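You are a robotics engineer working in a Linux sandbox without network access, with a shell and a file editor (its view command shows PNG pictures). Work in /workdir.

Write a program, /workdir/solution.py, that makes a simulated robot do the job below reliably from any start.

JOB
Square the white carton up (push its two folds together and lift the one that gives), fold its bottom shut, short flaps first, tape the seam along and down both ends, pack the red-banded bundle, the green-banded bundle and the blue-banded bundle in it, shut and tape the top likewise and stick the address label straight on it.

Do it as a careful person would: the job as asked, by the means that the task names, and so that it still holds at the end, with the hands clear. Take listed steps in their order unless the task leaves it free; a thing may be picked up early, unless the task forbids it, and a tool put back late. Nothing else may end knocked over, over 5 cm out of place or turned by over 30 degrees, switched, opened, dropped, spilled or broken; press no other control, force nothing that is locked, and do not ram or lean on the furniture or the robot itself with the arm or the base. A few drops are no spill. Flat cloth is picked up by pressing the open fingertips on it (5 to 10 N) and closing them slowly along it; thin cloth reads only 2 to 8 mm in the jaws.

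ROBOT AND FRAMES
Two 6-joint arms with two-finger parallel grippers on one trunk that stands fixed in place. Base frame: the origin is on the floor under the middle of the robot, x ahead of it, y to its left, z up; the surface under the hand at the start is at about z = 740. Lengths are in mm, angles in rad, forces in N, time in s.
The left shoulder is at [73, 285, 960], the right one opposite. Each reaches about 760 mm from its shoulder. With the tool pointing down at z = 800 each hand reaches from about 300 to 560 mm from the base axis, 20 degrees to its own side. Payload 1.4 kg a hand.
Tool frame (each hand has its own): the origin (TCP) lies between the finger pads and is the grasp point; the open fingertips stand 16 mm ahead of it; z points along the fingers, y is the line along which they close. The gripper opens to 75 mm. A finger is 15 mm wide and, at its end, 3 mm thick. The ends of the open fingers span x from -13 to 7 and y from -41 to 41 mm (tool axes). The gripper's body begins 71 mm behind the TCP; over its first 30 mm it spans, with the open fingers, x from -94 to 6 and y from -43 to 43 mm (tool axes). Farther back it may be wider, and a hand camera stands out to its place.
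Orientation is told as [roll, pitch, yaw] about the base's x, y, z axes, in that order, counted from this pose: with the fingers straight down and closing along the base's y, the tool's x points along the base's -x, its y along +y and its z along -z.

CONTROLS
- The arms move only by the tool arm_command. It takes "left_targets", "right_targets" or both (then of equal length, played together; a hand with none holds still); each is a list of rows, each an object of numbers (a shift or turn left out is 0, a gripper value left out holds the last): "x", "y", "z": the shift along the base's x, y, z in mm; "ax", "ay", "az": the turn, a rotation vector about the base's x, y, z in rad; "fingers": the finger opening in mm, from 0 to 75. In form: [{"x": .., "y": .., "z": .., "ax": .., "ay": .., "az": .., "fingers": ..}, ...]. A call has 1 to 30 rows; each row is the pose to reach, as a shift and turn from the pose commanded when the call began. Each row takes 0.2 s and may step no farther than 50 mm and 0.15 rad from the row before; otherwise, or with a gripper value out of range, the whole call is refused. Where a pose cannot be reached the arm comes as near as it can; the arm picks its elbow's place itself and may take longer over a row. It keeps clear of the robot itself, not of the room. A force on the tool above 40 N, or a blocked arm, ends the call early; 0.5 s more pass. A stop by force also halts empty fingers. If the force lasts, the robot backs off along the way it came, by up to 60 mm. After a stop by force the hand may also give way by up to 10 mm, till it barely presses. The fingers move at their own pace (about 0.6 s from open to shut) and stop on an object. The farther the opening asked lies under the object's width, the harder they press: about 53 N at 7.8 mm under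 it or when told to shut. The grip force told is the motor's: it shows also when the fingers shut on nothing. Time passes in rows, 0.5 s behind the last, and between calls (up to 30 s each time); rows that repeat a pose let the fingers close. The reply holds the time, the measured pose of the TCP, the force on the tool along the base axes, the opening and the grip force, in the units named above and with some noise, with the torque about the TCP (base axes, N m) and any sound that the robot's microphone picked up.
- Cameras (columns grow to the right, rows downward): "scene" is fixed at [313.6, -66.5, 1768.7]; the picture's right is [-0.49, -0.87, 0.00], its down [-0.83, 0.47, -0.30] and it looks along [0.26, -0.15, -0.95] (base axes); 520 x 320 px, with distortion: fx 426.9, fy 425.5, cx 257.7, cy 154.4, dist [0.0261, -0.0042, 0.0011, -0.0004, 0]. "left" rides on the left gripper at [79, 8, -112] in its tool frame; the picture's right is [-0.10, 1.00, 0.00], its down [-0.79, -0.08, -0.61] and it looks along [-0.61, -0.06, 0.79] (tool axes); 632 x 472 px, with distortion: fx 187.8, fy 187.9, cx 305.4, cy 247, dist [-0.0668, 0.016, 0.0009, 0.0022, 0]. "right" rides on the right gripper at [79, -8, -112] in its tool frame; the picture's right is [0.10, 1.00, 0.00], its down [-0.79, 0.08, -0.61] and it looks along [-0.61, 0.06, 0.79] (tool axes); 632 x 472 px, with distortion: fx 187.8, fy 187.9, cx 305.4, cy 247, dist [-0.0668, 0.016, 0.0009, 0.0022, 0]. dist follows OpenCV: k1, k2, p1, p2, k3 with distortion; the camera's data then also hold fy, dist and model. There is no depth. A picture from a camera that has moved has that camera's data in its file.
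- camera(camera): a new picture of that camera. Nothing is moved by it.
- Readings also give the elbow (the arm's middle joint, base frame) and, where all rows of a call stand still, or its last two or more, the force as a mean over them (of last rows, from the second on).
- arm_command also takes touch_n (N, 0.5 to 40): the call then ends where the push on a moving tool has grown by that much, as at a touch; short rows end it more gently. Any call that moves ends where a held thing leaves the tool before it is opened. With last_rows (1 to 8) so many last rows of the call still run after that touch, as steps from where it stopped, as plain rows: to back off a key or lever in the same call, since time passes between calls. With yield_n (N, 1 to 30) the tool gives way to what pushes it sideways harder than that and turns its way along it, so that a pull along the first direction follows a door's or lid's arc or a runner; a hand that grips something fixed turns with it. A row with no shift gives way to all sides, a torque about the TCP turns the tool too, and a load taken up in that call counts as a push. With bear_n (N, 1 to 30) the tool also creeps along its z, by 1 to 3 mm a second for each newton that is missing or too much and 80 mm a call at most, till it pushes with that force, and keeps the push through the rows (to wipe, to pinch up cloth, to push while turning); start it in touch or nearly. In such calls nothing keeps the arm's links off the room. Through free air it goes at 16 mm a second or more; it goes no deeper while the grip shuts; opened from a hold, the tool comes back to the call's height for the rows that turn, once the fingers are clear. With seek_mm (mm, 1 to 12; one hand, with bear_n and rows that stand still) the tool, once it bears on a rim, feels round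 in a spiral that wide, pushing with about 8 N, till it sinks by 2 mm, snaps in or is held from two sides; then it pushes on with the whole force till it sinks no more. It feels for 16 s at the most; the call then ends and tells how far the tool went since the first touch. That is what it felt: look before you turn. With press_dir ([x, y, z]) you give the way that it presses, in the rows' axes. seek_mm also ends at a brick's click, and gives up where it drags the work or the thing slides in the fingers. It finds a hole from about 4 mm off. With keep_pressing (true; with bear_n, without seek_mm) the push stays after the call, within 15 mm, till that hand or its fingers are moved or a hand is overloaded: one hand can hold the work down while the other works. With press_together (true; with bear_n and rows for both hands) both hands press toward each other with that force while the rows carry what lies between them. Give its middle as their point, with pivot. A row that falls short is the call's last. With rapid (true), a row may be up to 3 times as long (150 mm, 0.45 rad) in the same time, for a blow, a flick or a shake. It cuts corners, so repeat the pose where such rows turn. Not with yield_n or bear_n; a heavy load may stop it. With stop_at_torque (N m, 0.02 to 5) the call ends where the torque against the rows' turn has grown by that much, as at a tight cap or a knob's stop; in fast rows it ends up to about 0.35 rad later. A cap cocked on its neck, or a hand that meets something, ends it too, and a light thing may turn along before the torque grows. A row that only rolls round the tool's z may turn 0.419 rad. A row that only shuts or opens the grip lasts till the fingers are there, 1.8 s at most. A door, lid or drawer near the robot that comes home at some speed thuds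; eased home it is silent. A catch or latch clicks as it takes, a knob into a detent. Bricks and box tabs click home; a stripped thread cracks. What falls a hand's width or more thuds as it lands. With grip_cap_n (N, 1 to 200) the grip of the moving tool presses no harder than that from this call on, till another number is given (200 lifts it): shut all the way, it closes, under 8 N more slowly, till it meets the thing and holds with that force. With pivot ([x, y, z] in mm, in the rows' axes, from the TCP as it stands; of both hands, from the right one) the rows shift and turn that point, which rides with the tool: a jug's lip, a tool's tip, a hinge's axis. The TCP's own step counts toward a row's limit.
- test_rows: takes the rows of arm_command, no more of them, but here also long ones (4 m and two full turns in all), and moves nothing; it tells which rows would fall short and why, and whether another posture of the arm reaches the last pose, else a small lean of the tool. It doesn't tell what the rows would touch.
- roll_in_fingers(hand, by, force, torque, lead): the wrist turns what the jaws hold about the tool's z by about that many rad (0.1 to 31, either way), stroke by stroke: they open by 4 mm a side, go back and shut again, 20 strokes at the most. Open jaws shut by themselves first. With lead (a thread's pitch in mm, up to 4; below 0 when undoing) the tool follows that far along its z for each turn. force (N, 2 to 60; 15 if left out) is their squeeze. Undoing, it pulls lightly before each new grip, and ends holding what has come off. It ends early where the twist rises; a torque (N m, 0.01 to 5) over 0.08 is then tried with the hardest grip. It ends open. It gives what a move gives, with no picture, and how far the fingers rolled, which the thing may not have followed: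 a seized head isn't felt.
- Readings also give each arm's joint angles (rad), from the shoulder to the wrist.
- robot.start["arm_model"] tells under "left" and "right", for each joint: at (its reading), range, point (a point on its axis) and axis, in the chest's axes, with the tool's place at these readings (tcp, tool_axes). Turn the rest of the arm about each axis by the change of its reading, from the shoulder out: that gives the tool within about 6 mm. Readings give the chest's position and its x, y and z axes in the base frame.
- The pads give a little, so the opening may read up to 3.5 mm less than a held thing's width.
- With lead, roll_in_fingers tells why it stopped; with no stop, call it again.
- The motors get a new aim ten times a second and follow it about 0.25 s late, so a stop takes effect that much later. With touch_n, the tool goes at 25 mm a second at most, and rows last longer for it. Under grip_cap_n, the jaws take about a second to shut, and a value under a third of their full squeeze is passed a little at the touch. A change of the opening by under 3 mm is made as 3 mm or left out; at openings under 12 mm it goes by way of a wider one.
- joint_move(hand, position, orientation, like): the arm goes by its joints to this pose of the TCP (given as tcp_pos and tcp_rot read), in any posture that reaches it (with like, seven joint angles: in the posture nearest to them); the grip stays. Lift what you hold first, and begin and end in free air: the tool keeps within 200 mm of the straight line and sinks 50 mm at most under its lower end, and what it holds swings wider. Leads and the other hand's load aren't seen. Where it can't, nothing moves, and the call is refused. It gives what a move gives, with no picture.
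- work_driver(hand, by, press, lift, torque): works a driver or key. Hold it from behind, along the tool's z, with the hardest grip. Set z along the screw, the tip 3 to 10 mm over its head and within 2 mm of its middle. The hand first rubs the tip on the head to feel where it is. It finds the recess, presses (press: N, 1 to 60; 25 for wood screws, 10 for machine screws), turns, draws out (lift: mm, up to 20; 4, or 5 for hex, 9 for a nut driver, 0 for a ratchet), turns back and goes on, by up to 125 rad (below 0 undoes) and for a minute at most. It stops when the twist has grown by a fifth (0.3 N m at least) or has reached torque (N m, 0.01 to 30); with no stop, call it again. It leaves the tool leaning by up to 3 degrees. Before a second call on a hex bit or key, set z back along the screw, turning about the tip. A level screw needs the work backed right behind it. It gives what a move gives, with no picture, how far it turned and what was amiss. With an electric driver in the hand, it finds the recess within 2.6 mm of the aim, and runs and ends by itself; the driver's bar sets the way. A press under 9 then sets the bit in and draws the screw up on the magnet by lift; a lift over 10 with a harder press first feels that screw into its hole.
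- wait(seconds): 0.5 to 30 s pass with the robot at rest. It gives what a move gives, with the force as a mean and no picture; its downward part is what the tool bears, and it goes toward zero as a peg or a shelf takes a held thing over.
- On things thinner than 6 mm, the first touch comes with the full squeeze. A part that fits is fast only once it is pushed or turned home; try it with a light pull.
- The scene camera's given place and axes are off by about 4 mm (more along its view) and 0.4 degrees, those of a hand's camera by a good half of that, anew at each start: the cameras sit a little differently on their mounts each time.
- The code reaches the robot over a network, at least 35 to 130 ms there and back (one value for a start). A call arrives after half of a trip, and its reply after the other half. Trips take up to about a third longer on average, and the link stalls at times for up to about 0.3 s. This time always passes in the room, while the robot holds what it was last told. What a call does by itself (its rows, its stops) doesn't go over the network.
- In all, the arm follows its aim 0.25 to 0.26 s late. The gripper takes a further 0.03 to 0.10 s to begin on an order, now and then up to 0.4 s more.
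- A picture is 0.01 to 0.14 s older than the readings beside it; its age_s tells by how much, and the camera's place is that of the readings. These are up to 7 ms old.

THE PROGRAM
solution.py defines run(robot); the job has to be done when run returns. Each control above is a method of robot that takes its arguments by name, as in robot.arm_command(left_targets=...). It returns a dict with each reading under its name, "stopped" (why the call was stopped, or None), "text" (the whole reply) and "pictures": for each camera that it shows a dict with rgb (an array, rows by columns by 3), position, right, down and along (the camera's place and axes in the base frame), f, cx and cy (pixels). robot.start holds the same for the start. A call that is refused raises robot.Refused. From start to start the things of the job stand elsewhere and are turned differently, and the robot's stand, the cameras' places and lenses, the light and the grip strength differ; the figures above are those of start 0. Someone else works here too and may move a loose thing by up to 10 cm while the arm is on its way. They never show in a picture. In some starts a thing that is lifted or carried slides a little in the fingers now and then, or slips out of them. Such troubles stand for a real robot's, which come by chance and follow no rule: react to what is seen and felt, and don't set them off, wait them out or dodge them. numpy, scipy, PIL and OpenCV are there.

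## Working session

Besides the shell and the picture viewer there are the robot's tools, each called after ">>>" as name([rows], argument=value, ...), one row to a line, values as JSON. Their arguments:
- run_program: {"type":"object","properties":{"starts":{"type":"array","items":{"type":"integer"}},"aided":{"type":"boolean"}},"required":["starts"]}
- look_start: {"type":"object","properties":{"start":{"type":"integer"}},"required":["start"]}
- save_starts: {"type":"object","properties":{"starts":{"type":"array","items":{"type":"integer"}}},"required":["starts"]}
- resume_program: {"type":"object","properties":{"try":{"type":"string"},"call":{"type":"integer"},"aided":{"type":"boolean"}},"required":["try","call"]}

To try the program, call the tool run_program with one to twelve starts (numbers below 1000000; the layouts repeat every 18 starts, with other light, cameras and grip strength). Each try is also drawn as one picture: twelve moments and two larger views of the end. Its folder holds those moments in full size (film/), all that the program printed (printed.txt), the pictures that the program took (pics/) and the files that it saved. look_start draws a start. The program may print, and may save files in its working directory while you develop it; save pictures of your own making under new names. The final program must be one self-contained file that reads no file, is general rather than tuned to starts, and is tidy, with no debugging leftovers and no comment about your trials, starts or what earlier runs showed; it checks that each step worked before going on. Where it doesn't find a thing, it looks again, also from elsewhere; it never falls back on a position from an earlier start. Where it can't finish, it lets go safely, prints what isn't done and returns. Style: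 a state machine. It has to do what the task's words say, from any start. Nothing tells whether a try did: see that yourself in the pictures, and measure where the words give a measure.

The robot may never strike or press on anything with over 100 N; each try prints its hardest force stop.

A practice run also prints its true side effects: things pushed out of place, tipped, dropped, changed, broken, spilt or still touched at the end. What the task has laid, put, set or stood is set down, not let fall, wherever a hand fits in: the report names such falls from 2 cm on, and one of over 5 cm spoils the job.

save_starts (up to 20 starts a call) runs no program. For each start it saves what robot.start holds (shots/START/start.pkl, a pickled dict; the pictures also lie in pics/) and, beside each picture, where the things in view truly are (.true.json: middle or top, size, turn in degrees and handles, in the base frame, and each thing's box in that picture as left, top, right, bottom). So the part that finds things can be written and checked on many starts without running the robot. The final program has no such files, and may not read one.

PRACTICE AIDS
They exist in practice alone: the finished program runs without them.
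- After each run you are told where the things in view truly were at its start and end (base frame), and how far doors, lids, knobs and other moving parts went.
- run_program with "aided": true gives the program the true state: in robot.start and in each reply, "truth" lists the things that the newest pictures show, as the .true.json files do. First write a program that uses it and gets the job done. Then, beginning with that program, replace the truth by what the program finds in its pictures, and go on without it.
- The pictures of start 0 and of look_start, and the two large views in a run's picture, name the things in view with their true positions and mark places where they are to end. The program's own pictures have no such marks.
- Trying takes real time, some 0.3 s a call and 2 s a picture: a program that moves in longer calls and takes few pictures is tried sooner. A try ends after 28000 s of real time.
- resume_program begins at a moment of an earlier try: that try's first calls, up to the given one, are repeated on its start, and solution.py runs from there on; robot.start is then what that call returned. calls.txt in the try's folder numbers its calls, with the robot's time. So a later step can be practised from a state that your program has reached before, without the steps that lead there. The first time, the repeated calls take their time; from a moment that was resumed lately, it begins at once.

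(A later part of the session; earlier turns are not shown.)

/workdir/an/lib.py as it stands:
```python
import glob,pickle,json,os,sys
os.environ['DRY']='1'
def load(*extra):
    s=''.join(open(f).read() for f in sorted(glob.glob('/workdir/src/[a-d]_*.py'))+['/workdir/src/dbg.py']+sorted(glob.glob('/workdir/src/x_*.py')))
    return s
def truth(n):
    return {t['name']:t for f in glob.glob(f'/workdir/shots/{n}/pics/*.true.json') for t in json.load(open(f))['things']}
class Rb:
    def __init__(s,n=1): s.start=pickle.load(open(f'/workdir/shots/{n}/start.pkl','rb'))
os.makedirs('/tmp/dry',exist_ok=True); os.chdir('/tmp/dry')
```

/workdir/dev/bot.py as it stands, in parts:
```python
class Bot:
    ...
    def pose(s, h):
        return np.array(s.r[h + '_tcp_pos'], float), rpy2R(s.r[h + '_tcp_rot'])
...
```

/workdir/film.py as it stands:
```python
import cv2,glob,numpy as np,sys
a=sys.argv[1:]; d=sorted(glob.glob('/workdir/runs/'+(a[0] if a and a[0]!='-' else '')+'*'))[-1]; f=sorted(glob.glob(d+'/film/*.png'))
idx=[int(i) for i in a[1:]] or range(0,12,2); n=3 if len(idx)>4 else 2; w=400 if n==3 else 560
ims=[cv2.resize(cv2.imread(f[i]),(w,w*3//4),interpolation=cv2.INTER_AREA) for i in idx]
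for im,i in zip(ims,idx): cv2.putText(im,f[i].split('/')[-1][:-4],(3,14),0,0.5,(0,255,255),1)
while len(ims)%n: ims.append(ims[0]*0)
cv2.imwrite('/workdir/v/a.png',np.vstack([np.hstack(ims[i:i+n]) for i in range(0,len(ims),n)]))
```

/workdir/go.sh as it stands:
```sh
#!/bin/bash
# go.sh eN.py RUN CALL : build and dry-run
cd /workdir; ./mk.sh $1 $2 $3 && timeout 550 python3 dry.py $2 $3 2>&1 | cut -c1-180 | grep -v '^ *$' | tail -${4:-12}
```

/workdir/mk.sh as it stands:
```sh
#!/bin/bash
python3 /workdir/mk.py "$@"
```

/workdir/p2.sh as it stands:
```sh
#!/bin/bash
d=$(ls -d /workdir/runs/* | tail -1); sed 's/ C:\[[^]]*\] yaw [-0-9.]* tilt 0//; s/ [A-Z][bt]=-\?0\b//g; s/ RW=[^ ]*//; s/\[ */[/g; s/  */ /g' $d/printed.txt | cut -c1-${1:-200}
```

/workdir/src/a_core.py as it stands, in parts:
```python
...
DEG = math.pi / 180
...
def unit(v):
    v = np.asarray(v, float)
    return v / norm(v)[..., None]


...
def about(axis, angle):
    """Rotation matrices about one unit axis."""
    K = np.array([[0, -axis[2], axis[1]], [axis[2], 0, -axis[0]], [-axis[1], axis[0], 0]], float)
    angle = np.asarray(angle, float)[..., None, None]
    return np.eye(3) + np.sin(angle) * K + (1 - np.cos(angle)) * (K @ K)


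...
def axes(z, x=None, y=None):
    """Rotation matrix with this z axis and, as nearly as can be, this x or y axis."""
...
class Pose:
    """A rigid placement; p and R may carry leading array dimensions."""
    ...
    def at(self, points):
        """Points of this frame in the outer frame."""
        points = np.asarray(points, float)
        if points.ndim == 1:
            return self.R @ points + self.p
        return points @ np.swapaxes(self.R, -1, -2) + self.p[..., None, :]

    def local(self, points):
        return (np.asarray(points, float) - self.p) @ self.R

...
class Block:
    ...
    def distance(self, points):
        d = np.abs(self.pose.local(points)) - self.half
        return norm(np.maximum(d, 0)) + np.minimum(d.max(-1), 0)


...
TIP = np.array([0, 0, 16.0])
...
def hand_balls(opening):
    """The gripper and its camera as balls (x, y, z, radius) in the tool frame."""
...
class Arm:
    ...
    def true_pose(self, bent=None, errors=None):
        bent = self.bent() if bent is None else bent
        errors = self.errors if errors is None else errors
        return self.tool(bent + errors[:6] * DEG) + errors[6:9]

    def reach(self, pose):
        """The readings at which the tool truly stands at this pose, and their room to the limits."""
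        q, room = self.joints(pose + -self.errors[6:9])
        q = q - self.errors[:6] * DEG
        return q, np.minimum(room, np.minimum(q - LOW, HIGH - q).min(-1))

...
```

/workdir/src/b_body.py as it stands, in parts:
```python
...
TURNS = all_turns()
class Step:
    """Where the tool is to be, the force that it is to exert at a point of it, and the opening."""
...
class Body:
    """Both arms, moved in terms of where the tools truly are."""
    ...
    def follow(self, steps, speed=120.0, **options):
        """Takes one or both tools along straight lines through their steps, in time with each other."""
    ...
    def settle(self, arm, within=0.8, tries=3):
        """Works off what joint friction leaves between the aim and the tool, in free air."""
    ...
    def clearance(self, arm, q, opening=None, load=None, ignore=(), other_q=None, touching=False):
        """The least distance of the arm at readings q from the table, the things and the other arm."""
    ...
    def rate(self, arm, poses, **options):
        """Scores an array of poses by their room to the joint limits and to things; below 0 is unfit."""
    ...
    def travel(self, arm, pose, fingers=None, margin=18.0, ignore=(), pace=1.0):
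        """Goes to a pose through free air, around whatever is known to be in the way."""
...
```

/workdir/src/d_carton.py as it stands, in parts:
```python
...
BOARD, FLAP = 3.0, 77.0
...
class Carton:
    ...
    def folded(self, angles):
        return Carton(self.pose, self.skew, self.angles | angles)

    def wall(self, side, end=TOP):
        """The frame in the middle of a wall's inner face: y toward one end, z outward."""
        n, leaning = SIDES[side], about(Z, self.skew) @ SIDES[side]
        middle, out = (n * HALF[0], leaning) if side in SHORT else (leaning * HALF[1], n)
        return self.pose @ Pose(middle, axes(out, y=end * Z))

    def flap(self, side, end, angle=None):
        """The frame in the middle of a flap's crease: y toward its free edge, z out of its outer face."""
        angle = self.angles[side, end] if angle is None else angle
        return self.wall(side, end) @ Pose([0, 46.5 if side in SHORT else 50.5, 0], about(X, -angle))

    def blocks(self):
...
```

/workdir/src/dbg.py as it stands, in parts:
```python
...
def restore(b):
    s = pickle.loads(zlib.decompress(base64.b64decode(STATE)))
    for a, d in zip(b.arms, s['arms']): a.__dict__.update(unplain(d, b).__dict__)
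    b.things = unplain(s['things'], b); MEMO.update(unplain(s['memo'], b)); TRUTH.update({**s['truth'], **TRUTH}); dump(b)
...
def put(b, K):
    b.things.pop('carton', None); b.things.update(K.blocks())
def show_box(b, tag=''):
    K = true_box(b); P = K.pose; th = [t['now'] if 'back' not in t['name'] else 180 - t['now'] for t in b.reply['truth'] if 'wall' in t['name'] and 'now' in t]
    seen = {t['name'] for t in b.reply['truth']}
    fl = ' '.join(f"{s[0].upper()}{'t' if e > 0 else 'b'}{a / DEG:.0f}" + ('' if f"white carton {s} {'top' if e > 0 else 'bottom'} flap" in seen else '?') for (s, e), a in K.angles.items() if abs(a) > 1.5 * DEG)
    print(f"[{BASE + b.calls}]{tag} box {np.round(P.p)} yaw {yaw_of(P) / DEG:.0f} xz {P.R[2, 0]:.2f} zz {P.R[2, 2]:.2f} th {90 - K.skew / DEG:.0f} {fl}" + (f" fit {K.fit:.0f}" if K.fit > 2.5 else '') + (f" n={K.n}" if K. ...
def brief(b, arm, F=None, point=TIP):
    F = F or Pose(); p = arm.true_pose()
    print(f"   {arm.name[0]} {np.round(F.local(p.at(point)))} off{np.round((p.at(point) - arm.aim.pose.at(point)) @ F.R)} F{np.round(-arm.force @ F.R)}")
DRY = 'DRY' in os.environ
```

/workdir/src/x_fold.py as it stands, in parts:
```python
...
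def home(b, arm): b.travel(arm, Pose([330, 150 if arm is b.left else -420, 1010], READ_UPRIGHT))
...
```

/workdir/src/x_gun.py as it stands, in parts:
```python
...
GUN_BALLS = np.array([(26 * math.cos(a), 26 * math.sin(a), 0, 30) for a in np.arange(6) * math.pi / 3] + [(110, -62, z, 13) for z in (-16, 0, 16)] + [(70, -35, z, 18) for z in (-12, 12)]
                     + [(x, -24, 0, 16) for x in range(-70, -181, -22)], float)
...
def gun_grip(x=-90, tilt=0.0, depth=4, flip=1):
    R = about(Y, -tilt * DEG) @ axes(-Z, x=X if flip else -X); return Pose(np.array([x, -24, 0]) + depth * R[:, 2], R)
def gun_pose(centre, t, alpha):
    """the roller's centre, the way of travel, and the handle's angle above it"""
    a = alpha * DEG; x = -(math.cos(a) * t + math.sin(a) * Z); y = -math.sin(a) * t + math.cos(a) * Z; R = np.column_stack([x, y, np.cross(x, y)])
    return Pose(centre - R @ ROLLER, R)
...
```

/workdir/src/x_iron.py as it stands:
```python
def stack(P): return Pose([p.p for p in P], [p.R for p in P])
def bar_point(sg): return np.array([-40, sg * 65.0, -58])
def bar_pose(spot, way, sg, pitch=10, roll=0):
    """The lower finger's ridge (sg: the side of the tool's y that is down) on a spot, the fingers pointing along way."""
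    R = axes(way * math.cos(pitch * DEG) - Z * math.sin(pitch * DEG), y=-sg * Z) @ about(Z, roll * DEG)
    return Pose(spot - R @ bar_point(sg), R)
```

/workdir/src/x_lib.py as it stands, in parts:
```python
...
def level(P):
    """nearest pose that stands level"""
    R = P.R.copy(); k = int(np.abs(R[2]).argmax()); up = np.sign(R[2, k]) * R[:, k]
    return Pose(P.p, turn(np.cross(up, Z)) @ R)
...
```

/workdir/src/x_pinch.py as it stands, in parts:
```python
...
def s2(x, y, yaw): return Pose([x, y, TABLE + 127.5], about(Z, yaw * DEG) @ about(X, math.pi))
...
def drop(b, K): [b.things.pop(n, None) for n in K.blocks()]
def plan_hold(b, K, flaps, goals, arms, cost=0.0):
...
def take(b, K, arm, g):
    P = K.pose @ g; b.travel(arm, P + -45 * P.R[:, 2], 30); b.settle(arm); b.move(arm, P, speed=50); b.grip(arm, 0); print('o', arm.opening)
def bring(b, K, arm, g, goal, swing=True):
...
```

View /workdir/v/a.png

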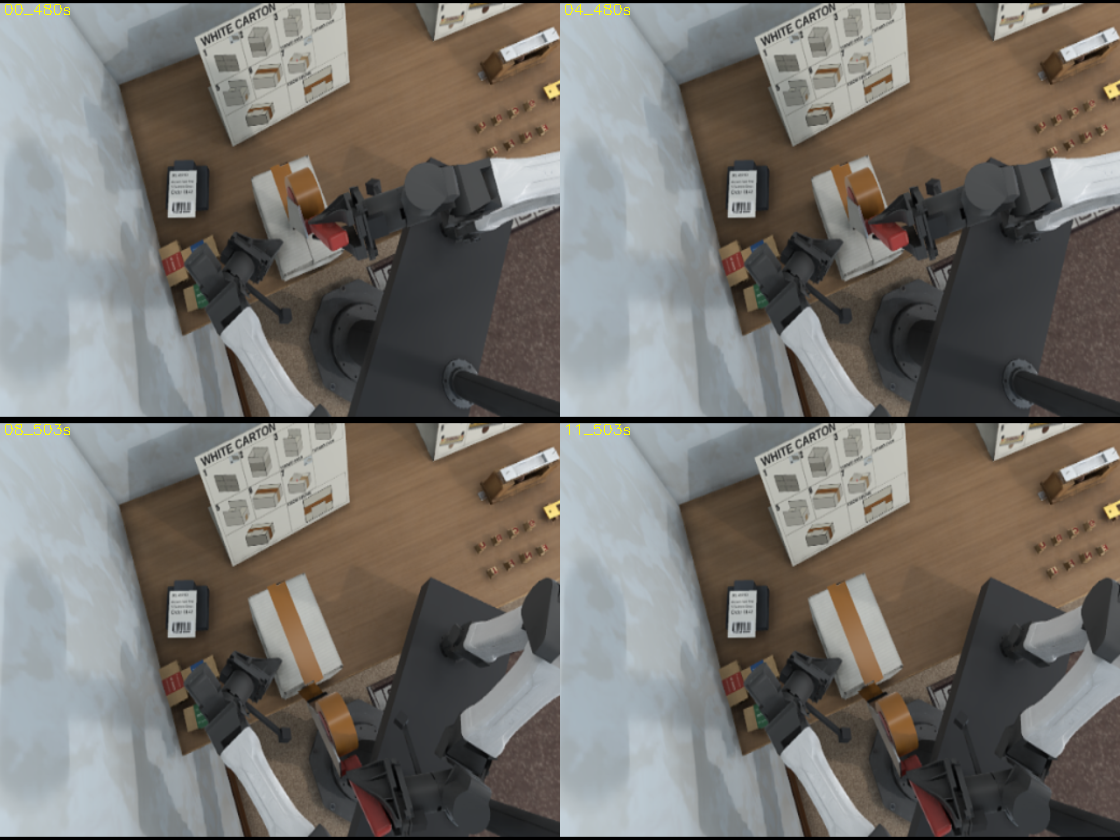

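```bash
cd /workdir; cat > an/work2.py <<'EOF'
exec(open('/workdir/an/lib.py').read()); exec(load())
b=Body(Rb(1)); L,R=b.left,b.right
R.fingers=22
def heel(spot,way,tilt=47):
    a=tilt*DEG; Rm=axes(way*math.sin(a)-Z*math.cos(a),x=Z); return Pose(spot-Rm@np.array([-13,0,16.]),Rm)
down=TURNS[TURNS[:,2,2]<-0.3]
def cr(arm,P,**k):
    q,room=arm.reach(P); return f'{room.min():5.2f}/{b.clearance(arm,q,**k).min():4.0f}'
def test(cx,cy,ty,top,gx,tilt):
    g=gun_grip(gx,tilt); load_=np.c_[g.local(GUN_BALLS[:,:3]),GUN_BALLS[:,3]]
    t=np.array([math.cos(ty*DEG),math.sin(ty*DEG),0]); y=np.cross(Z,t); c=np.array([cx,cy,top])
    G=stack([gun_pose(c+s*t+h*Z,t,a)@g for s,h,a in [(-135,-45,85),(-125,14,85),(-30,12.5,70),(70,12.5,45),(113,13,18),(126,-45,18),(126,-45,34),(150,-45,34)]])
    q=R.reach(G)[0]; o=f'{cx,cy,ty,top,gx,tilt} start '+cr(R,G[:4],load=load_,ignore=('arm',))+' end '+cr(R,G[4:],load=load_,ignore=('arm',))
    R.load=load_
    for sg in (1,):
        o+=' bar '+cr(L,stack([bar_pose(c+85*t+h*Z+k*y,-t,sg) for h,k in ((85,75),(85,-75),(0,0))]),opening=75,other_q=q[2])
    best=(-99,)
    for s in (0,45,85):
        for k in (-55,0,55):
            P=Pose(c+s*t+k*y-down@TIP,down); ql,room=L.reach(P); ok=room>0.08
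            if ok.any():
                m=np.min([b.clearance(L,ql[ok],opening=0,other_q=o_) for o_ in q[5:7]],0); best=max(best,(round(m.max()),s,k,str(np.round(down[ok][m.argmax()][:,2],1))))
    R.load=np.zeros((0,4))
    print(o,'press',*best,'heel',cr(R,stack([heel(c+s*t+h*Z,t,a) for s,h,a in ((-50,85,57),(60,0,47),(130,77,37))]),ignore=('arm',),opening=0))
for top in (847,920):
  for a in [(430,-150,90),(450,-130,95),(470,-150,95),(440,-110,90),(420,-110,85),(470,-110,100)]:
    for gx,tilt in ((-80,0),(-80,-12)): test(*a,top,gx,tilt)
EOF
python3 an/work2.py
```

```text
(430, -150, 90, 847, -80, 0) start  0.21/  49 end  0.37/  38 bar  0.53/ -19 press 28 0 0 [ 0.3 -0.4 -0.9] heel  0.03/  82
(430, -150, 90, 847, -80, -12) start -0.11/  45 end  0.24/  28 bar  0.53/ -30 press 32 0 55 [ 0.  -0.4 -0.9] heel  0.03/  82
(450, -130, 95, 847, -80, 0) start  0.33/  49 end  0.44/  32 bar  0.57/ -19 press 30 0 0 [ 0.3 -0.4 -0.9] heel  0.10/  79
(450, -130, 95, 847, -80, -12) start -0.08/  49 end  0.27/  24 bar  0.57/ -30 press 41 0 -55 [ 0.6 -0.2 -0.8] heel  0.10/  79
(470, -150, 95, 847, -80, 0) start  0.41/  49 end  0.49/  46 bar  0.58/ -19 press 21 0 55 [ 0.3 -0.4 -0.9] heel  0.09/  73
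(470, -150, 95, 847, -80, -12) start -0.05/  49 end  0.25/  38 bar  0.58/ -30 press 31 0 -55 [ 0.7 -0.4 -0.6] heel  0.09/  73
(440, -110, 90, 847, -80, 0) start  0.26/  49 end  0.36/  38 bar  0.46/ -19 press 35 0 -55 [ 0.5 -0.4 -0.7] heel -0.06/  94
(440, -110, 90, 847, -80, -12) start -0.10/  49 end  0.37/  33 bar  0.46/ -30 press 39 0 -55 [ 0.6 -0.2 -0.8] heel -0.06/  94
(420, -110, 85, 847, -80, 0) start  0.16/  49 end  0.28/  35 bar  0.39/ -19 press 28 0 -55 [ 0.3 -0.4 -0.9] heel -0.18/  94
(420, -110, 85, 847, -80, -12) start -0.14/  37 end  0.39/  34 bar  0.39/ -30 press 38 0 0 [ 0.3 -0.4 -0.9] heel -0.18/  94
(470, -110, 100, 847, -80, 0) start  0.46/  49 end  0.51/  27 bar  0.61/ -19 press 35 0 -55 [ 0.3 -0.4 -0.9] heel  0.06/  74
(470, -110, 100, 847, -80, -12) start -0.03/  49 end  0.29/  22 bar  0.61/ -30 press 46 0 0 [ 0.6 -0.2 -0.8] heel  0.06/  74
(430, -150, 90, 920, -80, 0) start  0.42/ 116 end  0.37/  71 bar  0.53/ -19 press 14 0 55 [ 0.2 -0.6 -0.8] heel  0.03/  76
(430, -150, 90, 920, -80, -12) start  0.26/ 106 end  0.44/  54 bar  0.53/ -30 press 32 0 0 [ 0.5 -0.4 -0.7] heel  0.03/  76
(450, -130, 95, 920, -80, 0) start  0.52/ 115 end  0.44/  66 bar  0.57/ -19 press 18 45 55 [ 0.6 -0.2 -0.8] heel -0.02/  69
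(450, -130, 95, 920, -80, -12) start  0.37/ 104 end  0.47/  51 bar  0.57/ -30 press 34 0 55 [ 0.3 -0.4 -0.9] heel -0.02/  69
(470, -150, 95, 920, -80, 0) start  0.58/ 114 end  0.49/  78 bar  0.55/ -19 press 12 0 0 [ 0.5 -0.4 -0.7] heel -0.16/  61
(470, -150, 95, 920, -80, -12) start  0.39/ 103 end  0.46/  65 bar  0.55/ -30 press 28 0 55 [ 0.3 -0.4 -0.9] heel -0.16/  61
(440, -110, 90, 920, -80, 0) start  0.46/ 115 end  0.36/  80 bar  0.46/ -19 press 20 0 55 [ 0.2 -0.6 -0.8] heel -0.06/  85
(440, -110, 90, 920, -80, -12) start  0.30/ 105 end  0.55/  63 bar  0.46/ -30 press 33 0 0 [ 0.5 -0.4 -0.7] heel -0.06/  85
(420, -110, 85, 920, -80, 0) start  0.36/ 118 end  0.28/  78 bar  0.39/ -19 press 20 0 0 [ 0.2 -0.6 -0.8] heel -0.18/  95
(420, -110, 85, 920, -80, -12) start  0.21/ 108 end  0.48/  69 bar  0.39/ -30 press 38 0 0 [ 0.3 -0.4 -0.9] heel -0.18/  95
(470, -110, 100, 920, -80, 0) start  0.63/ 114 end  0.51/  62 bar  0.61/ -19 press 23 0 55 [ 0.3 -0.4 -0.9] heel -0.21/  58
(470, -110, 100, 920, -80, -12) start  0.39/ 103 end  0.49/  49 bar  0.61/ -30 press 37 0 55 [ 0.5 -0.4 -0.7] heel -0.21/  58
```

```bash
cd /workdir; cat >> src/x_iron.py <<'EOF'
HEEL_TIP, HEEL_WAY = np.array([-12.0, 0, 15]), unit([81.0, 0, 80])
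def heel_pose(spot, way, slope, back, yaw=0, roll=0):
    """The heel of the shut fingers on a spot, back mm behind their tips; they point along way and rise by slope."""
    d = about(Z, yaw * DEG) @ way * math.cos(slope * DEG) + Z * math.sin(slope * DEG)
    R = axes(d, x=Z) @ about(Z, roll * DEG) @ axes(HEEL_WAY, x=X).T
    pt = HEEL_TIP - back * HEEL_WAY + Y * np.sign(-R[2, 1]) * (3 + 0.22 * back) * min(1, abs(roll) / 15)
    return Pose(spot - R @ pt, R), pt
SHORT_PLAN = [(0, 20, 0, 35, 77), (0, 18, 2.5, 35, 77), (12, 16, 4.5, 35, 77), (25, 12, 6, 35, 77), (40, 5, 5.5, 30, 77), (55, -5, 5, 22, 77), (70, -12, 5, 10, 77), (85, -20, 5.5, 0, 62), (100, -25, 5.5, 0, 65), (118, -35, 5, 0, 70)]
def short_iron(b, K, arm, side, end):
    way = -K.wall(side, end).R[:, 2]; opts = []; drop(b, K)
    def steps(yaw, roll, s):
        out = []
        for phi, slope, V, back, r in SHORT_PLAN:
            P, pt = heel_pose(K.flap(side, end, phi * DEG).at([s, r, BOARD]), way, slope, back, yaw, roll)
            out.append(Step(P, V * (math.tan(max(slope, -20) * DEG) * way - Z), 0, pt))
        return out
    walls = [t for n, t in K.blocks().items() if side not in n and ('flap' not in n or n.endswith(f' {end}'))]; B = hand_balls(0)
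    for yaw in (-20, -10, 0, 10, 20):
        for roll in (-60, -40, -20, 0, 20, 40, 60):
            for s in (-25, 0, 25):
                P = stack([x.pose for x in steps(yaw, roll, s)]); c = P.at(B[:, :3]); room = min((t.distance(c) - B[:, 3]).min() for t in walls)
                opts.append((min(b.rate(arm, P, opening=0, ignore=('arm',)).min(), room / 15) - abs(roll) / 300 - abs(yaw) / 200 - abs(s) / 300, yaw, roll, s))
    r, yaw, roll, s = max(opts); print('iron', arm.name, side, round(r, 2), yaw, roll, s); put(b, K); S = steps(yaw, roll, s)
    b.travel(arm, S[0].pose + 18 * Z, 0); b.settle(arm)
    for x, p in zip(S, SHORT_PLAN):
        b.follow({arm: [x]}, 60); K2 = show_box(b, p[0]); brief(b, arm, K.wall(side, end) @ Pose([0, 46.5, 0]), x.point)
    b.follow({arm: [Step(S[-3].pose), Step(S[-3].pose + 70 * Z + -20 * way)]}, 80)
    if DRY: K = K.folded({(side, end): 62 * DEG}); put(b, K); return K
    return show_box(b, 'free')
EOF
cat > src/e49.py <<'EOF'
def run(robot):
    b = Body(robot); restore(b); L, R = b.left, b.right
    K = show_box(b); K.pose = level(K.pose)
    arm, g, goal = plan_hold(b, K, [('front', -1), ('back', -1)], [s2(455, -150, -88)], [L, R]); take(b, K, arm, g)
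    K = bring(b, K, arm, g, goal); K.pose = level(K.pose); home(b, L); home(b, R); show_box(b, 'home')
    K = short_iron(b, K, R, 'right', -1); K.pose = level(K.pose); home(b, R)
    K = short_iron(b, K, L, 'left', -1); K.pose = level(K.pose)
    print(' ' * 2500)
EOF
./go.sh e49.py 043 116 60 | grep -v '^   [lr]'
```

```text
state of call 116
[116] box [ 439. -171.  866.] yaw -73 xz 0.00 zz -1.00 th 82 
hold left ('front', -1, -59, 67.0, 'free', 53, -1) 1.4 [ 455.  -150.   867.5] -88
o 0.0
[121]up box [ 439. -171.  866.] yaw -73 xz 0.00 zz -1.00 th 82 
[122]there box [ 439. -171.  866.] yaw -73 xz 0.00 zz -1.00 th 82 
[123]down box [ 439. -171.  866.] yaw -73 xz 0.00 zz -1.00 th 82 
[127]home box [ 439. -171.  866.] yaw -73 xz 0.00 zz -1.00 th 82 
iron right right 0.85 0 -20 25
[130]0 box [ 439. -171.  866.] yaw -73 xz 0.00 zz -1.00 th 82 
[131]0 box [ 439. -171.  866.] yaw -73 xz 0.00 zz -1.00 th 82 
[132]12 box [ 439. -171.  866.] yaw -73 xz 0.00 zz -1.00 th 82 
[133]25 box [ 439. -171.  866.] yaw -73 xz 0.00 zz -1.00 th 82 
[134]40 box [ 439. -171.  866.] yaw -73 xz 0.00 zz -1.00 th 82 
[135]55 box [ 439. -171.  866.] yaw -73 xz 0.00 zz -1.00 th 82 
[136]70 box [ 439. -171.  866.] yaw -73 xz 0.00 zz -1.00 th 82 
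[137]85 box [ 439. -171.  866.] yaw -73 xz 0.00 zz -1.00 th 82 
[138]100 box [ 439. -171.  866.] yaw -73 xz 0.00 zz -1.00 th 82 
[139]118 box [ 439. -171.  866.] yaw -73 xz 0.00 zz -1.00 th 82 
iron left left 0.34 -20 20 0
[146]0 box [ 439. -171.  866.] yaw -73 xz 0.00 zz -1.00 th 82 
[147]0 box [ 439. -171.  866.] yaw -73 xz 0.00 zz -1.00 th 82 
[148]12 box [ 439. -171.  866.] yaw -73 xz 0.00 zz -1.00 th 82 
[149]25 box [ 439. -171.  866.] yaw -73 xz 0.00 zz -1.00 th 82 
[150]40 box [ 439. -171.  866.] yaw -73 xz 0.00 zz -1.00 th 82 
[151]55 box [ 439. -171.  866.] yaw -73 xz 0.00 zz -1.00 th 82 
[152]70 box [ 439. -171.  866.] yaw -73 xz 0.00 zz -1.00 th 82 
[153]85 box [ 439. -171.  866.] yaw -73 xz 0.00 zz -1.00 th 82 
[154]100 box [ 439. -171.  866.] yaw -73 xz 0.00 zz -1.00 th 82 
[155]118 box [ 439. -171.  866.] yaw -73 xz 0.00 zz -1.00 th 82 
```

>>> resume_program(try="043_start1", call=116, aided=true)

```text
start 1: the program crashed; ended at 309 s after 43 calls; force stops 0; side effects: order carton front bottom is still touched; order carton left bottom is still touched; picture: runs/063_start1/film.png
truly, at the start (base frame, mm): red-banded bundle middle [689.0, 39.0, 757.0], turned 144.0 degrees; white carton inside top [359.0, -190.0, 818.0], turned -107.0 degrees; green-banded bundle middle [497.0, -15.0, 757.0], turned 33.0 degrees; blue-banded bundle middle [592.0, -75.0, 757.0], turned -135.0 degrees; address label middle [763.0, -82.0, 815.0], turned -155.0 degrees; white carton left bottom flap middle [331.0, -145.0, 748.0], turned to 0.0 degrees (shut 90.0, open 0.0); white carton front bottom flap middle [317.0, -177.0, 742.0], turned to 0.0 degrees (shut 90.0, open 0.0); white carton left wall middle [412.0, -169.0, 748.0],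 turned to 2.0 degrees (shut 90.0, open 0.0); white carton back bottom flap middle [274.0, -321.0, 751.0], turned to 0.0 degrees (shut 90.0, open 0.0); white carton back wall middle [359.0, -346.0, 751.0], turned to 178.0 degrees (shut 90.0, open 0.0); white carton left top flap middle [494.0, -193.0, 748.0], turned to 0.0 degrees (shut 90.0, open 0.0); white carton front top flap middle [487.0, -228.0, 742.0], turned to 0.0 degrees (shut 90.0, open 0.0); white carton back top flap middle [444.0, -372.0, 751.0], turned to 0.0 degrees (shut 90.0, open 0.0); red tape gun middle [199.0, -571.0, 769.0], turned -15.0 degrees; carton leaflet middle [647.0, -493.0, 873.0], turned -129.0 degrees
truly, at the end (base frame, mm): white carton middle [389.0, -110.0, 893.0], turned -100.0 degrees; red-banded bundle middle [722.0, 73.0, 757.0], turned 138.0 degrees; white carton inside top [466.0, -109.0, 937.0], turned -100.0 degrees; green-banded bundle middle [615.0, 103.0, 757.0], turned 42.0 degrees; blue-banded bundle middle [664.0, 22.0, 757.0], turned -132.0 degrees; address label middle [763.0, -82.0, 815.0], turned -155.0 degrees; white carton back wall middle [542.0, -128.0, 894.0], turned to 87.4 degrees (shut 90.0, open 0.0); white carton left bottom flap middle [480.0, -38.0, 902.0], turned to 109.8 degrees (shut 90.0, open 0.0); white carton left wall middle [483.0, -14.0, 859.0], turned to 92.6 degrees (shut 90.0, open 0.0); white carton right bottom flap middle [453.0, -173.0, 984.0], turned to 54.8 degrees (shut 90.0, open 0.0); white carton front top flap middle [388.0, -138.0, 809.0], turned to 2.3 degrees (shut 90.0, open 0.0); white carton back top flap middle [538.0, -156.0, 810.0], turned to 0.9 degrees (shut 90.0, open 0.0); white carton back bottom flap middle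 [545.0, -101.0, 979.0], turned to -1.4 degrees (shut 90.0, open 0.0); white carton front bottom flap middle [391.0, -83.0, 978.0], turned to -1.6 degrees (shut 90.0, open 0.0); white carton right wall middle [448.0, -224.0, 928.0], turned to 92.6 degrees (shut 90.0, open 0.0); white carton left top flap middle [480.0, -41.0, 779.0], turned to 1.2 degrees (shut 90.0, open 0.0)
truly, parts that move: white carton left bottom flap turns from 90 (shut) to 0 (open) degrees: 0 at the start, -5.9 to 109.8 on the way, 109.8 at the end; white carton front bottom flap turns from 90 (shut) to 0 (open) degrees: 0 at the start, -2 to 0.4 on the way, -1.6 at the end; white carton left wall turns from 90 (shut) to 0 (open) degrees: 2 at the start, 2 to 135 on the way, 92.6 at the end; white carton back bottom flap turns from 90 (shut) to 0 (open) degrees: 0 at the start, -5 to 0.4 on the way, -1.4 at the end; white carton back wall turns from 90 (shut) to 0 (open) degrees: 178 at the start, 45 to 178 on the way, 87.4 at the end; white carton left top flap turns from 90 (shut) to 0 (open) degrees: 0 at the start, 0 to 4.5 on the way, 1.2 at the end; white carton front top flap turns from 90 (shut) to 0 (open) degrees: 0 at the start, -0.6 to 2.5 on the way, 2.3 at the end; white carton back top flap turns from 90 (shut) to 0 (open) degrees: 0 at the start, -1.6 to 1.8 on the way, 0.9 at the end
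2.] F[-1. -5.  1.]
[142]100 box [ 466. -194.  898.] yaw -98 xz -0.39 zz -0.92 th 87 Ft2
   r [  3. -14. -50.] off[ 3. -6. 15.] F[-2. -4. -1.]
[143]118 box [ 465. -195.  898.] yaw -99 xz -0.39 zz -0.92 th 87 Ft2
   r [  1. -35. -51.] off[ 1. -4. 12.] F[ 0. -3. -1.]
[144]free box [ 470. -158.  866.] yaw -96 xz -0.00 zz -1.00 th 86 
iron left left 0.03 -10 20 0
[150]0 box [ 470. -158.  866.] yaw -96 xz -0.00 zz -1.00 th 86 
   l [ 1. 86.  2.] off[ 1.  9. -1.] F[ 1. -0.  0.]
[151]0 box [ 470. -158.  866.] yaw -96 xz -0.00 zz -1.00 th 86 
   l [ 5. 66.  2.] off[  5. -11.  -1.] F[-2.  2. -0.]
[152]12 box [ 469. -165.  866.] yaw -96 xz -0.00 zz -1.00 th 86 Lb5
   l [  4.  66. -12.] off[  4. -10.   1.] F[-2. -2. -1.]
[153]25 box [ 469. -169.  866.] yaw -96 xz 0.00 zz -1.00 th 86 Lb13
   l [  4.  65. -26.] off[ 4. -6.  4.] F[-2. -3. -3.]
[154]40 box [ 469. -169.  866.] yaw -96 xz 0.00 zz -1.00 th 86 Lb23
   l [  3.  61. -43.] off[3. 0. 4.] F[-5. -4. -4.]
[155]55 box [ 469. -169.  866.] yaw -96 xz 0.00 zz -1.00 th 86 Lb33
   l [  1.  55. -61.] off[1. 8. 0.] F[ 0. -6. -0.]
[156]70 box [ 469. -169.  866.] yaw -96 xz 0.00 zz -1.00 th 86 Lb37
   l [ -2.  48. -75.] off[-2. 18. -4.] F[-4. -6. -1.]
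[157]85 box [ 474. -123.  894.] yaw -97 xz 0.32 zz -0.95 th 87 Lb86
   l [ -2.  -2. -51.] off[ -2. -11.  10.] F[ 1. -3.  0.]
[158]100 box [ 472. -114.  896.] yaw -98 xz 0.36 zz -0.93 th 90 Lb100
   l [ -0. -22. -48.] off[ -0. -14.  16.] F[-3. -3. -1.]
[159]118 box [ 465. -119.  894.] yaw -100 xz 0.31 zz -0.95 th 93 Lb110 Ft2 Fb-2
   l [ -1. -39. -52.] off[-1. -9. 11.] F[ 6. -3.  3.]
Traceback (most recent call last):
  File "solution.py", line 1089, in run
    K = short_iron(b, K, L, 'left', -1); K.pose = level(K.pose)
  File "solution.py", line 988, in short_iron
    b.follow({arm: [Step(S[-3].pose), Step(S[-3].pose + 70 * Z + -20 * way)]}, 80)
    ~~~~~~~~^^^^^^^^^^^^^^^^^^^^^^^^^^^^^^^^^^^^^^^^^^^^^^^^^^^^^^^^^^^^^^^^^^^^^^
  File "solution.py", line 361, in follow
    (start, q0), q1 = before[arm], self.command(arm, step)
                                   ~~~~~~~~~~~~^^^^^^^^^^^
  File "solution.py", line 325, in command
    raise Failed(f'the {arm.name} arm cannot reach {np.round(step.pose.p)}')
<run_path>.Failed: the left arm cannot reach [ 469.  -93. 1010.]
```

```bash
cd /workdir; ./p2.sh 150
```

```text
[116] box [439. -171. 866.] yaw -73 xz 0.00 zz -1.00 th 82 
hold left ('front', -1, -59, 67.0, 'free', 53, -1) 1.4 [455. -150. 867.5] -88
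o 2.7
[122]grip box [439. -171. 867.] yaw -73 xz -0.00 zz -1.00 th 82 
[123]up box [432. -165. 878.] yaw -73 xz -0.04 zz -1.00 th 81 Fb-2
[124]there box [450. -145. 886.] yaw -88 xz -0.02 zz -1.00 th 81 Fb-2
[125]down box [456. -150. 868.] yaw -88 xz -0.01 zz -1.00 th 81 
 l [377. -89. 978.] off[0. 1. 3.] F[-0. 1. -2.]
[127]free box [456. -149. 866.] yaw -88 xz 0.00 zz -1.00 th 81 
[129]home box [456. -149. 866.] yaw -88 xz 0.00 zz -1.00 th 81 
iron right right 0.89 0 -20 0
[134]0 box [456. -149. 866.] yaw -88 xz 0.00 zz -1.00 th 81 
 r [-1. 84. 1.] off[-1. 7. -2.] F[-0. -2. -1.]
[135]0 box [456. -149. 866.] yaw -88 xz 0.00 zz -1.00 th 81 
 r [-3. 73. 2.] off[-3. -4. -1.] F[0. -0. 1.]
[136]12 box [456. -149. 866.] yaw -88 xz 0.00 zz -1.00 th 81 
 r [-4. 67. -10.] off[-4. -9. 3.] F[-1. -1. -2.]
[137]25 box [458. -141. 866.] yaw -88 xz -0.00 zz -1.00 th 80 
 r [-2. 66. -27.] off[-2. -5. 3.] F[-1. -4. -3.]
[138]40 box [459. -136. 866.] yaw -88 xz -0.00 zz -1.00 th 76 Bb-2
 r [0. 64. -44.] off[0. 3. 4.] F[0. -6. -2.]
[139]55 box [460. -136. 866.] yaw -88 xz 0.00 zz -1.00 th 76 Bb-4
 r [4. 61. -60.] off[4. 15. 2.] F[-4. -9. -2.]
[140]70 box [460. -136. 866.] yaw -88 xz 0.00 zz -1.00 th 76 Bt2 Bb-5
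 r [8. 57. -76.] off[8. 28. -5.] F[5. -9. -0.]
[141]85 box [471. -178. 892.] yaw -98 xz -0.29 zz -0.96 th 87 Bb-2
 r [8. 17. -59.] off[8. 8. 2.] F[-1. -5. 1.]
[142]100 box [466. -194. 898.] yaw -98 xz -0.39 zz -0.92 th 87 Ft2
 r [3. -14. -50.] off[3. -6. 15.] F[-2. -4. -1.]
[143]118 box [465. -195. 898.] yaw -99 xz -0.39 zz -0.92 th 87 Ft2
 r [1. -35. -51.] off[1. -4. 12.] F[0. -3. -1.]
[144]free box [470. -158. 866.] yaw -96 xz -0.00 zz -1.00 th 86 
iron left left 0.03 -10 20 0
[150]0 box [470. -158. 866.] yaw -96 xz -0.00 zz -1.00 th 86 
 l [1. 86. 2.] off[1. 9. -1.] F[1. -0. 0.]
[151]0 box [470. -158. 866.] yaw -96 xz -0.00 zz -1.00 th 86 
 l [5. 66. 2.] off[5. -11. -1.] F[-2. 2. -0.]
[152]12 box [469. -165. 866.] yaw -96 xz -0.00 zz -1.00 th 86 Lb5
 l [4. 66. -12.] off[4. -10. 1.] F[-2. -2. -1.]
[153]25 box [469. -169. 866.] yaw -96 xz 0.00 zz -1.00 th 86 Lb13
 l [4. 65. -26.] off[4. -6. 4.] F[-2. -3. -3.]
[154]40 box [469. -169. 866.] yaw -96 xz 0.00 zz -1.00 th 86 Lb23
 l [3. 61. -43.] off[3. 0. 4.] F[-5. -4. -4.]
[155]55 box [469. -169. 866.] yaw -96 xz 0.00 zz -1.00 th 86 Lb33
 l [1. 55. -61.] off[1. 8. 0.] F[0. -6. -0.]
[156]70 box [469. -169. 866.] yaw -96 xz 0.00 zz -1.00 th 86 Lb37
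 l [-2. 48. -75.] off[-2. 18. -4.] F[-4. -6. -1.]
[157]85 box [474. -123. 894.] yaw -97 xz 0.32 zz -0.95 th 87 Lb86
 l [-2. -2. -51.] off[-2. -11. 10.] F[1. -3. 0.]
[158]100 box [472. -114. 896.] yaw -98 xz 0.36 zz -0.93 th 90 Lb100
 l [-0. -22. -48.] off[-0. -14. 16.] F[-3. -3. -1.]
[159]118 box [465. -119. 894.] yaw -100 xz 0.31 zz -0.95 th 93 Lb110 Ft2 Fb-2
 l [-1. -39. -52.] off[-1. -9. 11.] F[6. -3. 3.]
Traceback (most recent call last):
 File "solution.py", line 1089, in run
 K = short_iron(b, K, L, 'left', -1); K.pose = level(K.pose)
 File "solution.py", line 988, in short_iron
 b.follow({arm: [Step(S[-3].pose), Step(S[-3].pose + 70 * Z + -20 * way)]}, 80)
 ~~~~~~~~^^^^^^^^^^^^^^^^^^^^^^^^^^^^^^^^^^^^^^^^^^^^^^^^^^^^^^^^^^^^^^^^^^^^^^
 File "solution.py", line 361, in follow
 (start, q0), q1 = before[arm], self.command(arm, step)
 ~~~~~~~~~~~~^^^^^^^^^^^
 File "solution.py", line 325, in command
 raise Failed(f'the {arm.name} arm cannot reach {np.round(step.pose.p)}')
<run_path>.Failed: the left arm cannot reach [469. -93. 1010.]
```

```bash
cd /workdir; ls runs/063_start1/film; sed -n '130,145p' runs/063_start1/calls.txt | cut -c1-60; python3 film.py - 4 5 6 7
```

```text
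00_0s.png
01_17s.png
02_37s.png
03_55s.png
04_73s.png
05_91s.png
06_104s.png
07_125s.png
08_174s.png
09_228s.png
10_271s.png
11_309s.png
130 270.6 s arm_command
131 271.4 s arm_command
132 272.2 s arm_command
133 273.0 s arm_command
134 274.1 s arm_command
135 275.1 s arm_command
136 276.1 s arm_command
137 277.1 s arm_command
138 278.3 s arm_command
139 279.5 s arm_command
140 280.9 s arm_command
141 282.2 s arm_command
142 283.2 s arm_command
143 284.4 s arm_command
144 287.0 s arm_command
145 290.9 s arm_command
```

View /workdir/v/a.png

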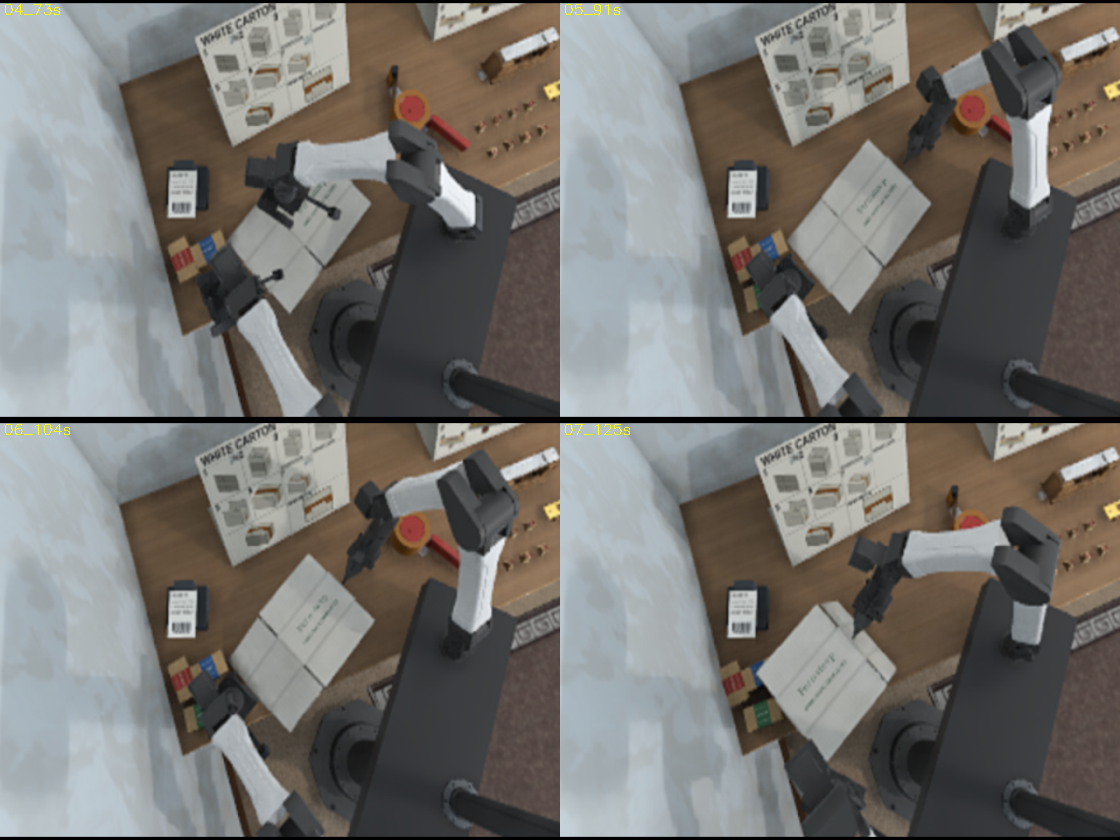

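```bash
cd /workdir; python3 - <<'EOF'
s=open('src/x_iron.py').read()
s=s[:s.index('SHORT_PLAN')]
s+='''
SHORT_PLAN = [(0, 18, 3), (0, 18, 6.5), (12, 17, 7.5), (25, 15, 8), (40, 12, 7.5), (55, 8, 7), (70, 3, 6.5), (85, -4, 6.5), (97, -14, 6.5), (106, -22, 6.5)]
def short_iron(b, K, arm, side, end, back=35):
    way = -K.wall(side, end).R[:, 2]; opts = []; drop(b, K)
    def steps(yaw, roll, s):
        out = []
        for phi, slope, V in SHORT_PLAN:
            P, pt = heel_pose(K.flap(side, end, phi * DEG).at([s, FLAP, BOARD]) - 8 * Z, way, slope, back, yaw, roll)
            out.append(Step(P, V * (0.15 * way - Z), 0, pt))
        return out
    walls = [t for n, t in K.blocks().items() if side not in n and ('flap' not in n or n.endswith(f' {end}'))]; B = hand_balls(0)
    for yaw in (-30, -20, -10, 0, 10, 20, 30):
        for roll in (-45, -30, -15, 0, 15, 30, 45):
            for s in (-25, 0, 25):
                P = stack([x.pose for x in steps(yaw, roll, s)]); c = P.at(B[:, :3]); room = min((t.distance(c) - B[:, 3]).min() for t in walls)
                opts.append((min(b.rate(arm, P, opening=0, ignore=('arm',)).min(), room / 15) - abs(roll) / 300 - abs(yaw) / 200 - abs(s) / 300, yaw, roll, s))
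    r, yaw, roll, s = max(opts); print('iron', arm.name, side, round(r, 2), yaw, roll, s); put(b, K); S = steps(yaw, roll, s)
    b.travel(arm, S[0].pose + 28 * Z, 0); b.settle(arm); extra = 0
    for x, p in zip(S, SHORT_PLAN):
        b.follow({arm: [Step(x.pose, x.push - extra * Z, 0, x.point)]}, 60); K2 = show_box(b, p[0]); brief(b, arm, K.wall(side, end) @ Pose([0, 46.5, 0]), x.point)
        if p[0] > 20: extra = np.clip(extra + 0.1 * (arm.true_pose().at(x.point) - x.pose.at(x.point))[2], -3, 3); print('      extra %.1f' % extra)
    b.follow({arm: [Step(S[-3].pose), Step(S[-6].pose + 25 * Z)]}, 80)
    if DRY: K = K.folded({(side, end): 56 * DEG}); put(b, K); return K
    return show_box(b, 'free')
'''
open('src/x_iron.py','w').write(s)
EOF
cat > src/e50.py <<'EOF'
def run(robot):
    b = Body(robot); restore(b); L, R = b.left, b.right
    K = show_box(b); K.pose = level(K.pose)
    K = short_iron(b, K, L, 'left', -1); K.pose = level(K.pose); home(b, L); show_box(b)
    K = short_iron(b, K, R, 'right', -1); K.pose = level(K.pose); home(b, R); show_box(b)
    print(' ' * 2500)
EOF
./go.sh e50.py 063 129 80 | grep -v '^   [lr ]' | grep -v box
```

```text
state of call 129
iron left left 0.0 -20 30 0
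iron right right 0.95 0 -15 0
```

>>> resume_program(try="063_start1", call=129, aided=true)

```text
start 1: the program ran to its end; ended at 316 s after 32 calls; force stops 0; side effects: none; picture: runs/064_start1/film.png
truly, at the start (base frame, mm): red-banded bundle middle [689.0, 39.0, 757.0], turned 144.0 degrees; white carton inside top [359.0, -190.0, 818.0], turned -107.0 degrees; green-banded bundle middle [497.0, -15.0, 757.0], turned 33.0 degrees; blue-banded bundle middle [592.0, -75.0, 757.0], turned -135.0 degrees; address label middle [763.0, -82.0, 815.0], turned -155.0 degrees; white carton left bottom flap middle [331.0, -145.0, 748.0], turned to 0.0 degrees (shut 90.0, open 0.0); white carton front bottom flap middle [317.0, -177.0, 742.0], turned to 0.0 degrees (shut 90.0, open 0.0); white carton left wall middle [412.0, -169.0, 748.0], turned to 2.0 degrees (shut 90.0, open 0.0); white carton back bottom flap middle [274.0, -321.0, 751.0], turned to 0.0 degrees (shut 90.0, open 0.0); white carton back wall middle [359.0, -346.0, 751.0], turned to 178.0 degrees (shut 90.0, open 0.0); white carton left top flap middle [494.0, -193.0, 748.0], turned to 0.0 degrees (shut 90.0, open 0.0); white carton front top flap middle [487.0, -228.0, 742.0], turned to 0.0 degrees (shut 90.0, open 0.0); white carton back top flap middle [444.0, -372.0, 751.0], turned to 0.0 degrees (shut 90.0, open 0.0); red tape gun middle [199.0, -571.0, 769.0], turned -15.0 degrees; carton leaflet middle [647.0, -493.0, 873.0], turned -129.0 degrees
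truly, at the end (base frame, mm): white carton middle [380.0, -150.0, 866.0], turned -92.0 degrees; red-banded bundle middle [722.0, 73.0, 757.0], turned 138.0 degrees; white carton inside top [457.0, -152.0, 911.0], turned -92.0 degrees; green-banded bundle middle [615.0, 103.0, 757.0], turned 42.0 degrees; blue-banded bundle middle [664.0, 22.0, 757.0], turned -132.0 degrees; address label middle [763.0, -82.0, 815.0], turned -155.0 degrees; white carton right bottom flap middle [456.0, -238.0, 937.0], turned to 50.8 degrees (shut 90.0, open 0.0); white carton right wall middle [454.0, -267.0, 866.0], turned to 87.3 degrees (shut 90.0, open 0.0); white carton left bottom flap middle [458.0, -73.0, 938.0], turned to 49.1 degrees (shut 90.0, open 0.0); white carton left wall middle [460.0, -44.0, 866.0], turned to 87.3 degrees (shut 90.0, open 0.0); white carton front bottom flap middle [379.0, -150.0, 955.0], turned to -1.4 degrees (shut 90.0, open 0.0); red tape gun middle [199.0, -571.0, 769.0], turned -15.0 degrees; white carton right top flap middle [454.0, -267.0, 782.0], turned to 0.2 degrees (shut 90.0, open 0.0); white carton left top flap middle [460.0, -45.0, 782.0], turned to 1.3 degrees (shut 90.0, open 0.0); white carton back bottom flap middle [534.0, -161.0, 955.0], turned to -1.4 degrees (shut 90.0, open 0.0); white carton back wall middle [534.0, -161.0, 866.0], turned to 92.7 degrees (shut 90.0, open 0.0)
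truly, parts that move: white carton left bottom flap turns from 90 (shut) to 0 (open) degrees: 0 at the start, 0 to 97.2 on the way, 49.1 at the end; white carton front bottom flap turns from 90 (shut) to 0 (open) degrees: 0 at the start, -5.6 to 0 on the way, -1.4 at the end; white carton left wall turns from 90 (shut) to 0 (open) degrees: 2 at the start, 2 to 87.5 on the way, 87.3 at the end; white carton back bottom flap turns from 90 (shut) to 0 (open) degrees: 0 at the start, -1.6 to 0.4 on the way, -1.4 at the end; white carton back wall turns from 90 (shut) to 0 (open) degrees: 178 at the start, 92.5 to 178 on the way, 92.7 at the end; white carton left top flap turns from 90 (shut) to 0 (open) degrees: 0 at the start, 0 to 1.3 on the way, 1.3 at the end; white carton front top flap turns from 90 (shut) to 0 (open) degrees: 0 at the start, -1.2 to 1.5 on the way, -0 at the end; white carton back top flap turns from 90 (shut) to 0 (open) degrees: 0 at the start, -0.4 to 2.9 on the way, 1.3 at the end
```

```bash
cd /workdir; ./p2.sh 150 | tr '\n' '~' | sed 's/~ \([lr] \|extra\)/ \1/g; s/ xz -\?0.00 zz -1.00//g; s/F\[[^]]*\]//g' | tr '~' '\n'
```

```text
[129] box [456. -150. 866.] yaw -88 th 81 
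iron left left 0.0 -20 30 0
[134]0 box [457. -150. 866.] yaw -88 th 81  l [4. 66. 3.] off[4. -3. -0.] 
[135]0 box [457. -149. 866.] yaw -88 th 81 Lb2 l [5. 66. 2.] off[5. -3. -1.] 
[136]12 box [457. -149. 866.] yaw -88 th 81 Lb12 l [4. 65. -12.] off[4. -2. 1.] 
[137]25 box [457. -149. 866.] yaw -88 th 81 Lb27 Fb-2 l [4. 59. -31.] off[4. -4. -1.]  extra -0.4
[138]40 box [457. -149. 866.] yaw -88 th 81 Lb42 Fb-5 l [4. 48. -47.] off[4. -4. 0.]  extra -0.8
[139]55 box [456. -151. 866.] yaw -89 th 84 Lb56 Fb-6 l [2. 35. -60.] off[2. -3. 1.]  extra -1.2
[140]70 box [451. -152. 866.] yaw -90 th 87 Lb70 Fb-2 l [1. 18. -69.] off[1. -3. 2.]  extra -1.5
[141]85 box [453. -152. 866.] yaw -91 th 87 Lb78 l [-2. 8. -72.] off[-2. 7. 5.]  extra -0.8
[142]97 box [453. -153. 866.] yaw -91 th 88 Lb89 l [-3. -5. -73.] off[-3. 9. 4.]  extra 0.1
[143]106 box [453. -153. 866.] yaw -91 th 88 Lb97 l [-3. -16. -72.] off[-3. 11. 3.]  extra 1.2
[144]free box [453. -161. 866.] yaw -91 th 87 Lb49
[145] box [453. -161. 866.] yaw -91 th 87 Lb49
iron right right 0.95 0 -15 0
[150]0 box [453. -161. 866.] yaw -91 th 87 Lb49 r [-1. 65. 5.] off[-1. -4. 2.] 
[151]0 box [453. -161. 866.] yaw -91 th 87 Lb49 r [-1. 65. 5.] off[-1. -4. 2.] 
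[152]12 box [454. -161. 866.] yaw -91 th 87 Lb49 Rb10 r [-1. 64. -10.] off[-1. -4. 3.] 
[153]25 box [453. -161. 866.] yaw -91 th 87 Lb49 Rb24 r [-2. 59. -28.] off[-2. -4. 2.]  extra -0.4
[154]40 box [453. -161. 866.] yaw -91 th 87 Lb49 Rb42 r [-3. 47. -48.] off[-3. -6. -1.]  extra -1.0
[155]55 box [453. -161. 866.] yaw -91 th 87 Lb49 Rb58 r [-3. 32. -60.] off[-3. -6. 1.]  extra -1.6
[156]70 box [453. -161. 866.] yaw -91 th 87 Lb49 Rb71 Bb-2 r [-3. 17. -69.] off[-3. -5. 3.]  extra -2.1
[157]85 box [455. -159. 866.] yaw -91 th 87 Lb49 Rb82 r [-2. 4. -73.] off[-2. 2. 3.]  extra -1.9
[158]97 box [458. -157. 866.] yaw -92 th 87 Lb49 Rb91 Bt3 r [0. -6. -75.] off[0. 8. 2.]  extra -1.0
[159]106 box [458. -157. 866.] yaw -91 th 87 Lb49 Rb99 Bt3 r [1. -16. -74.] off[1. 11. 1.]  extra 0.0
[160]free box [457. -156. 866.] yaw -92 th 87 Lb49 Rb51
[161] box [457. -156. 866.] yaw -92 th 87 Lb49 Rb51
 
```

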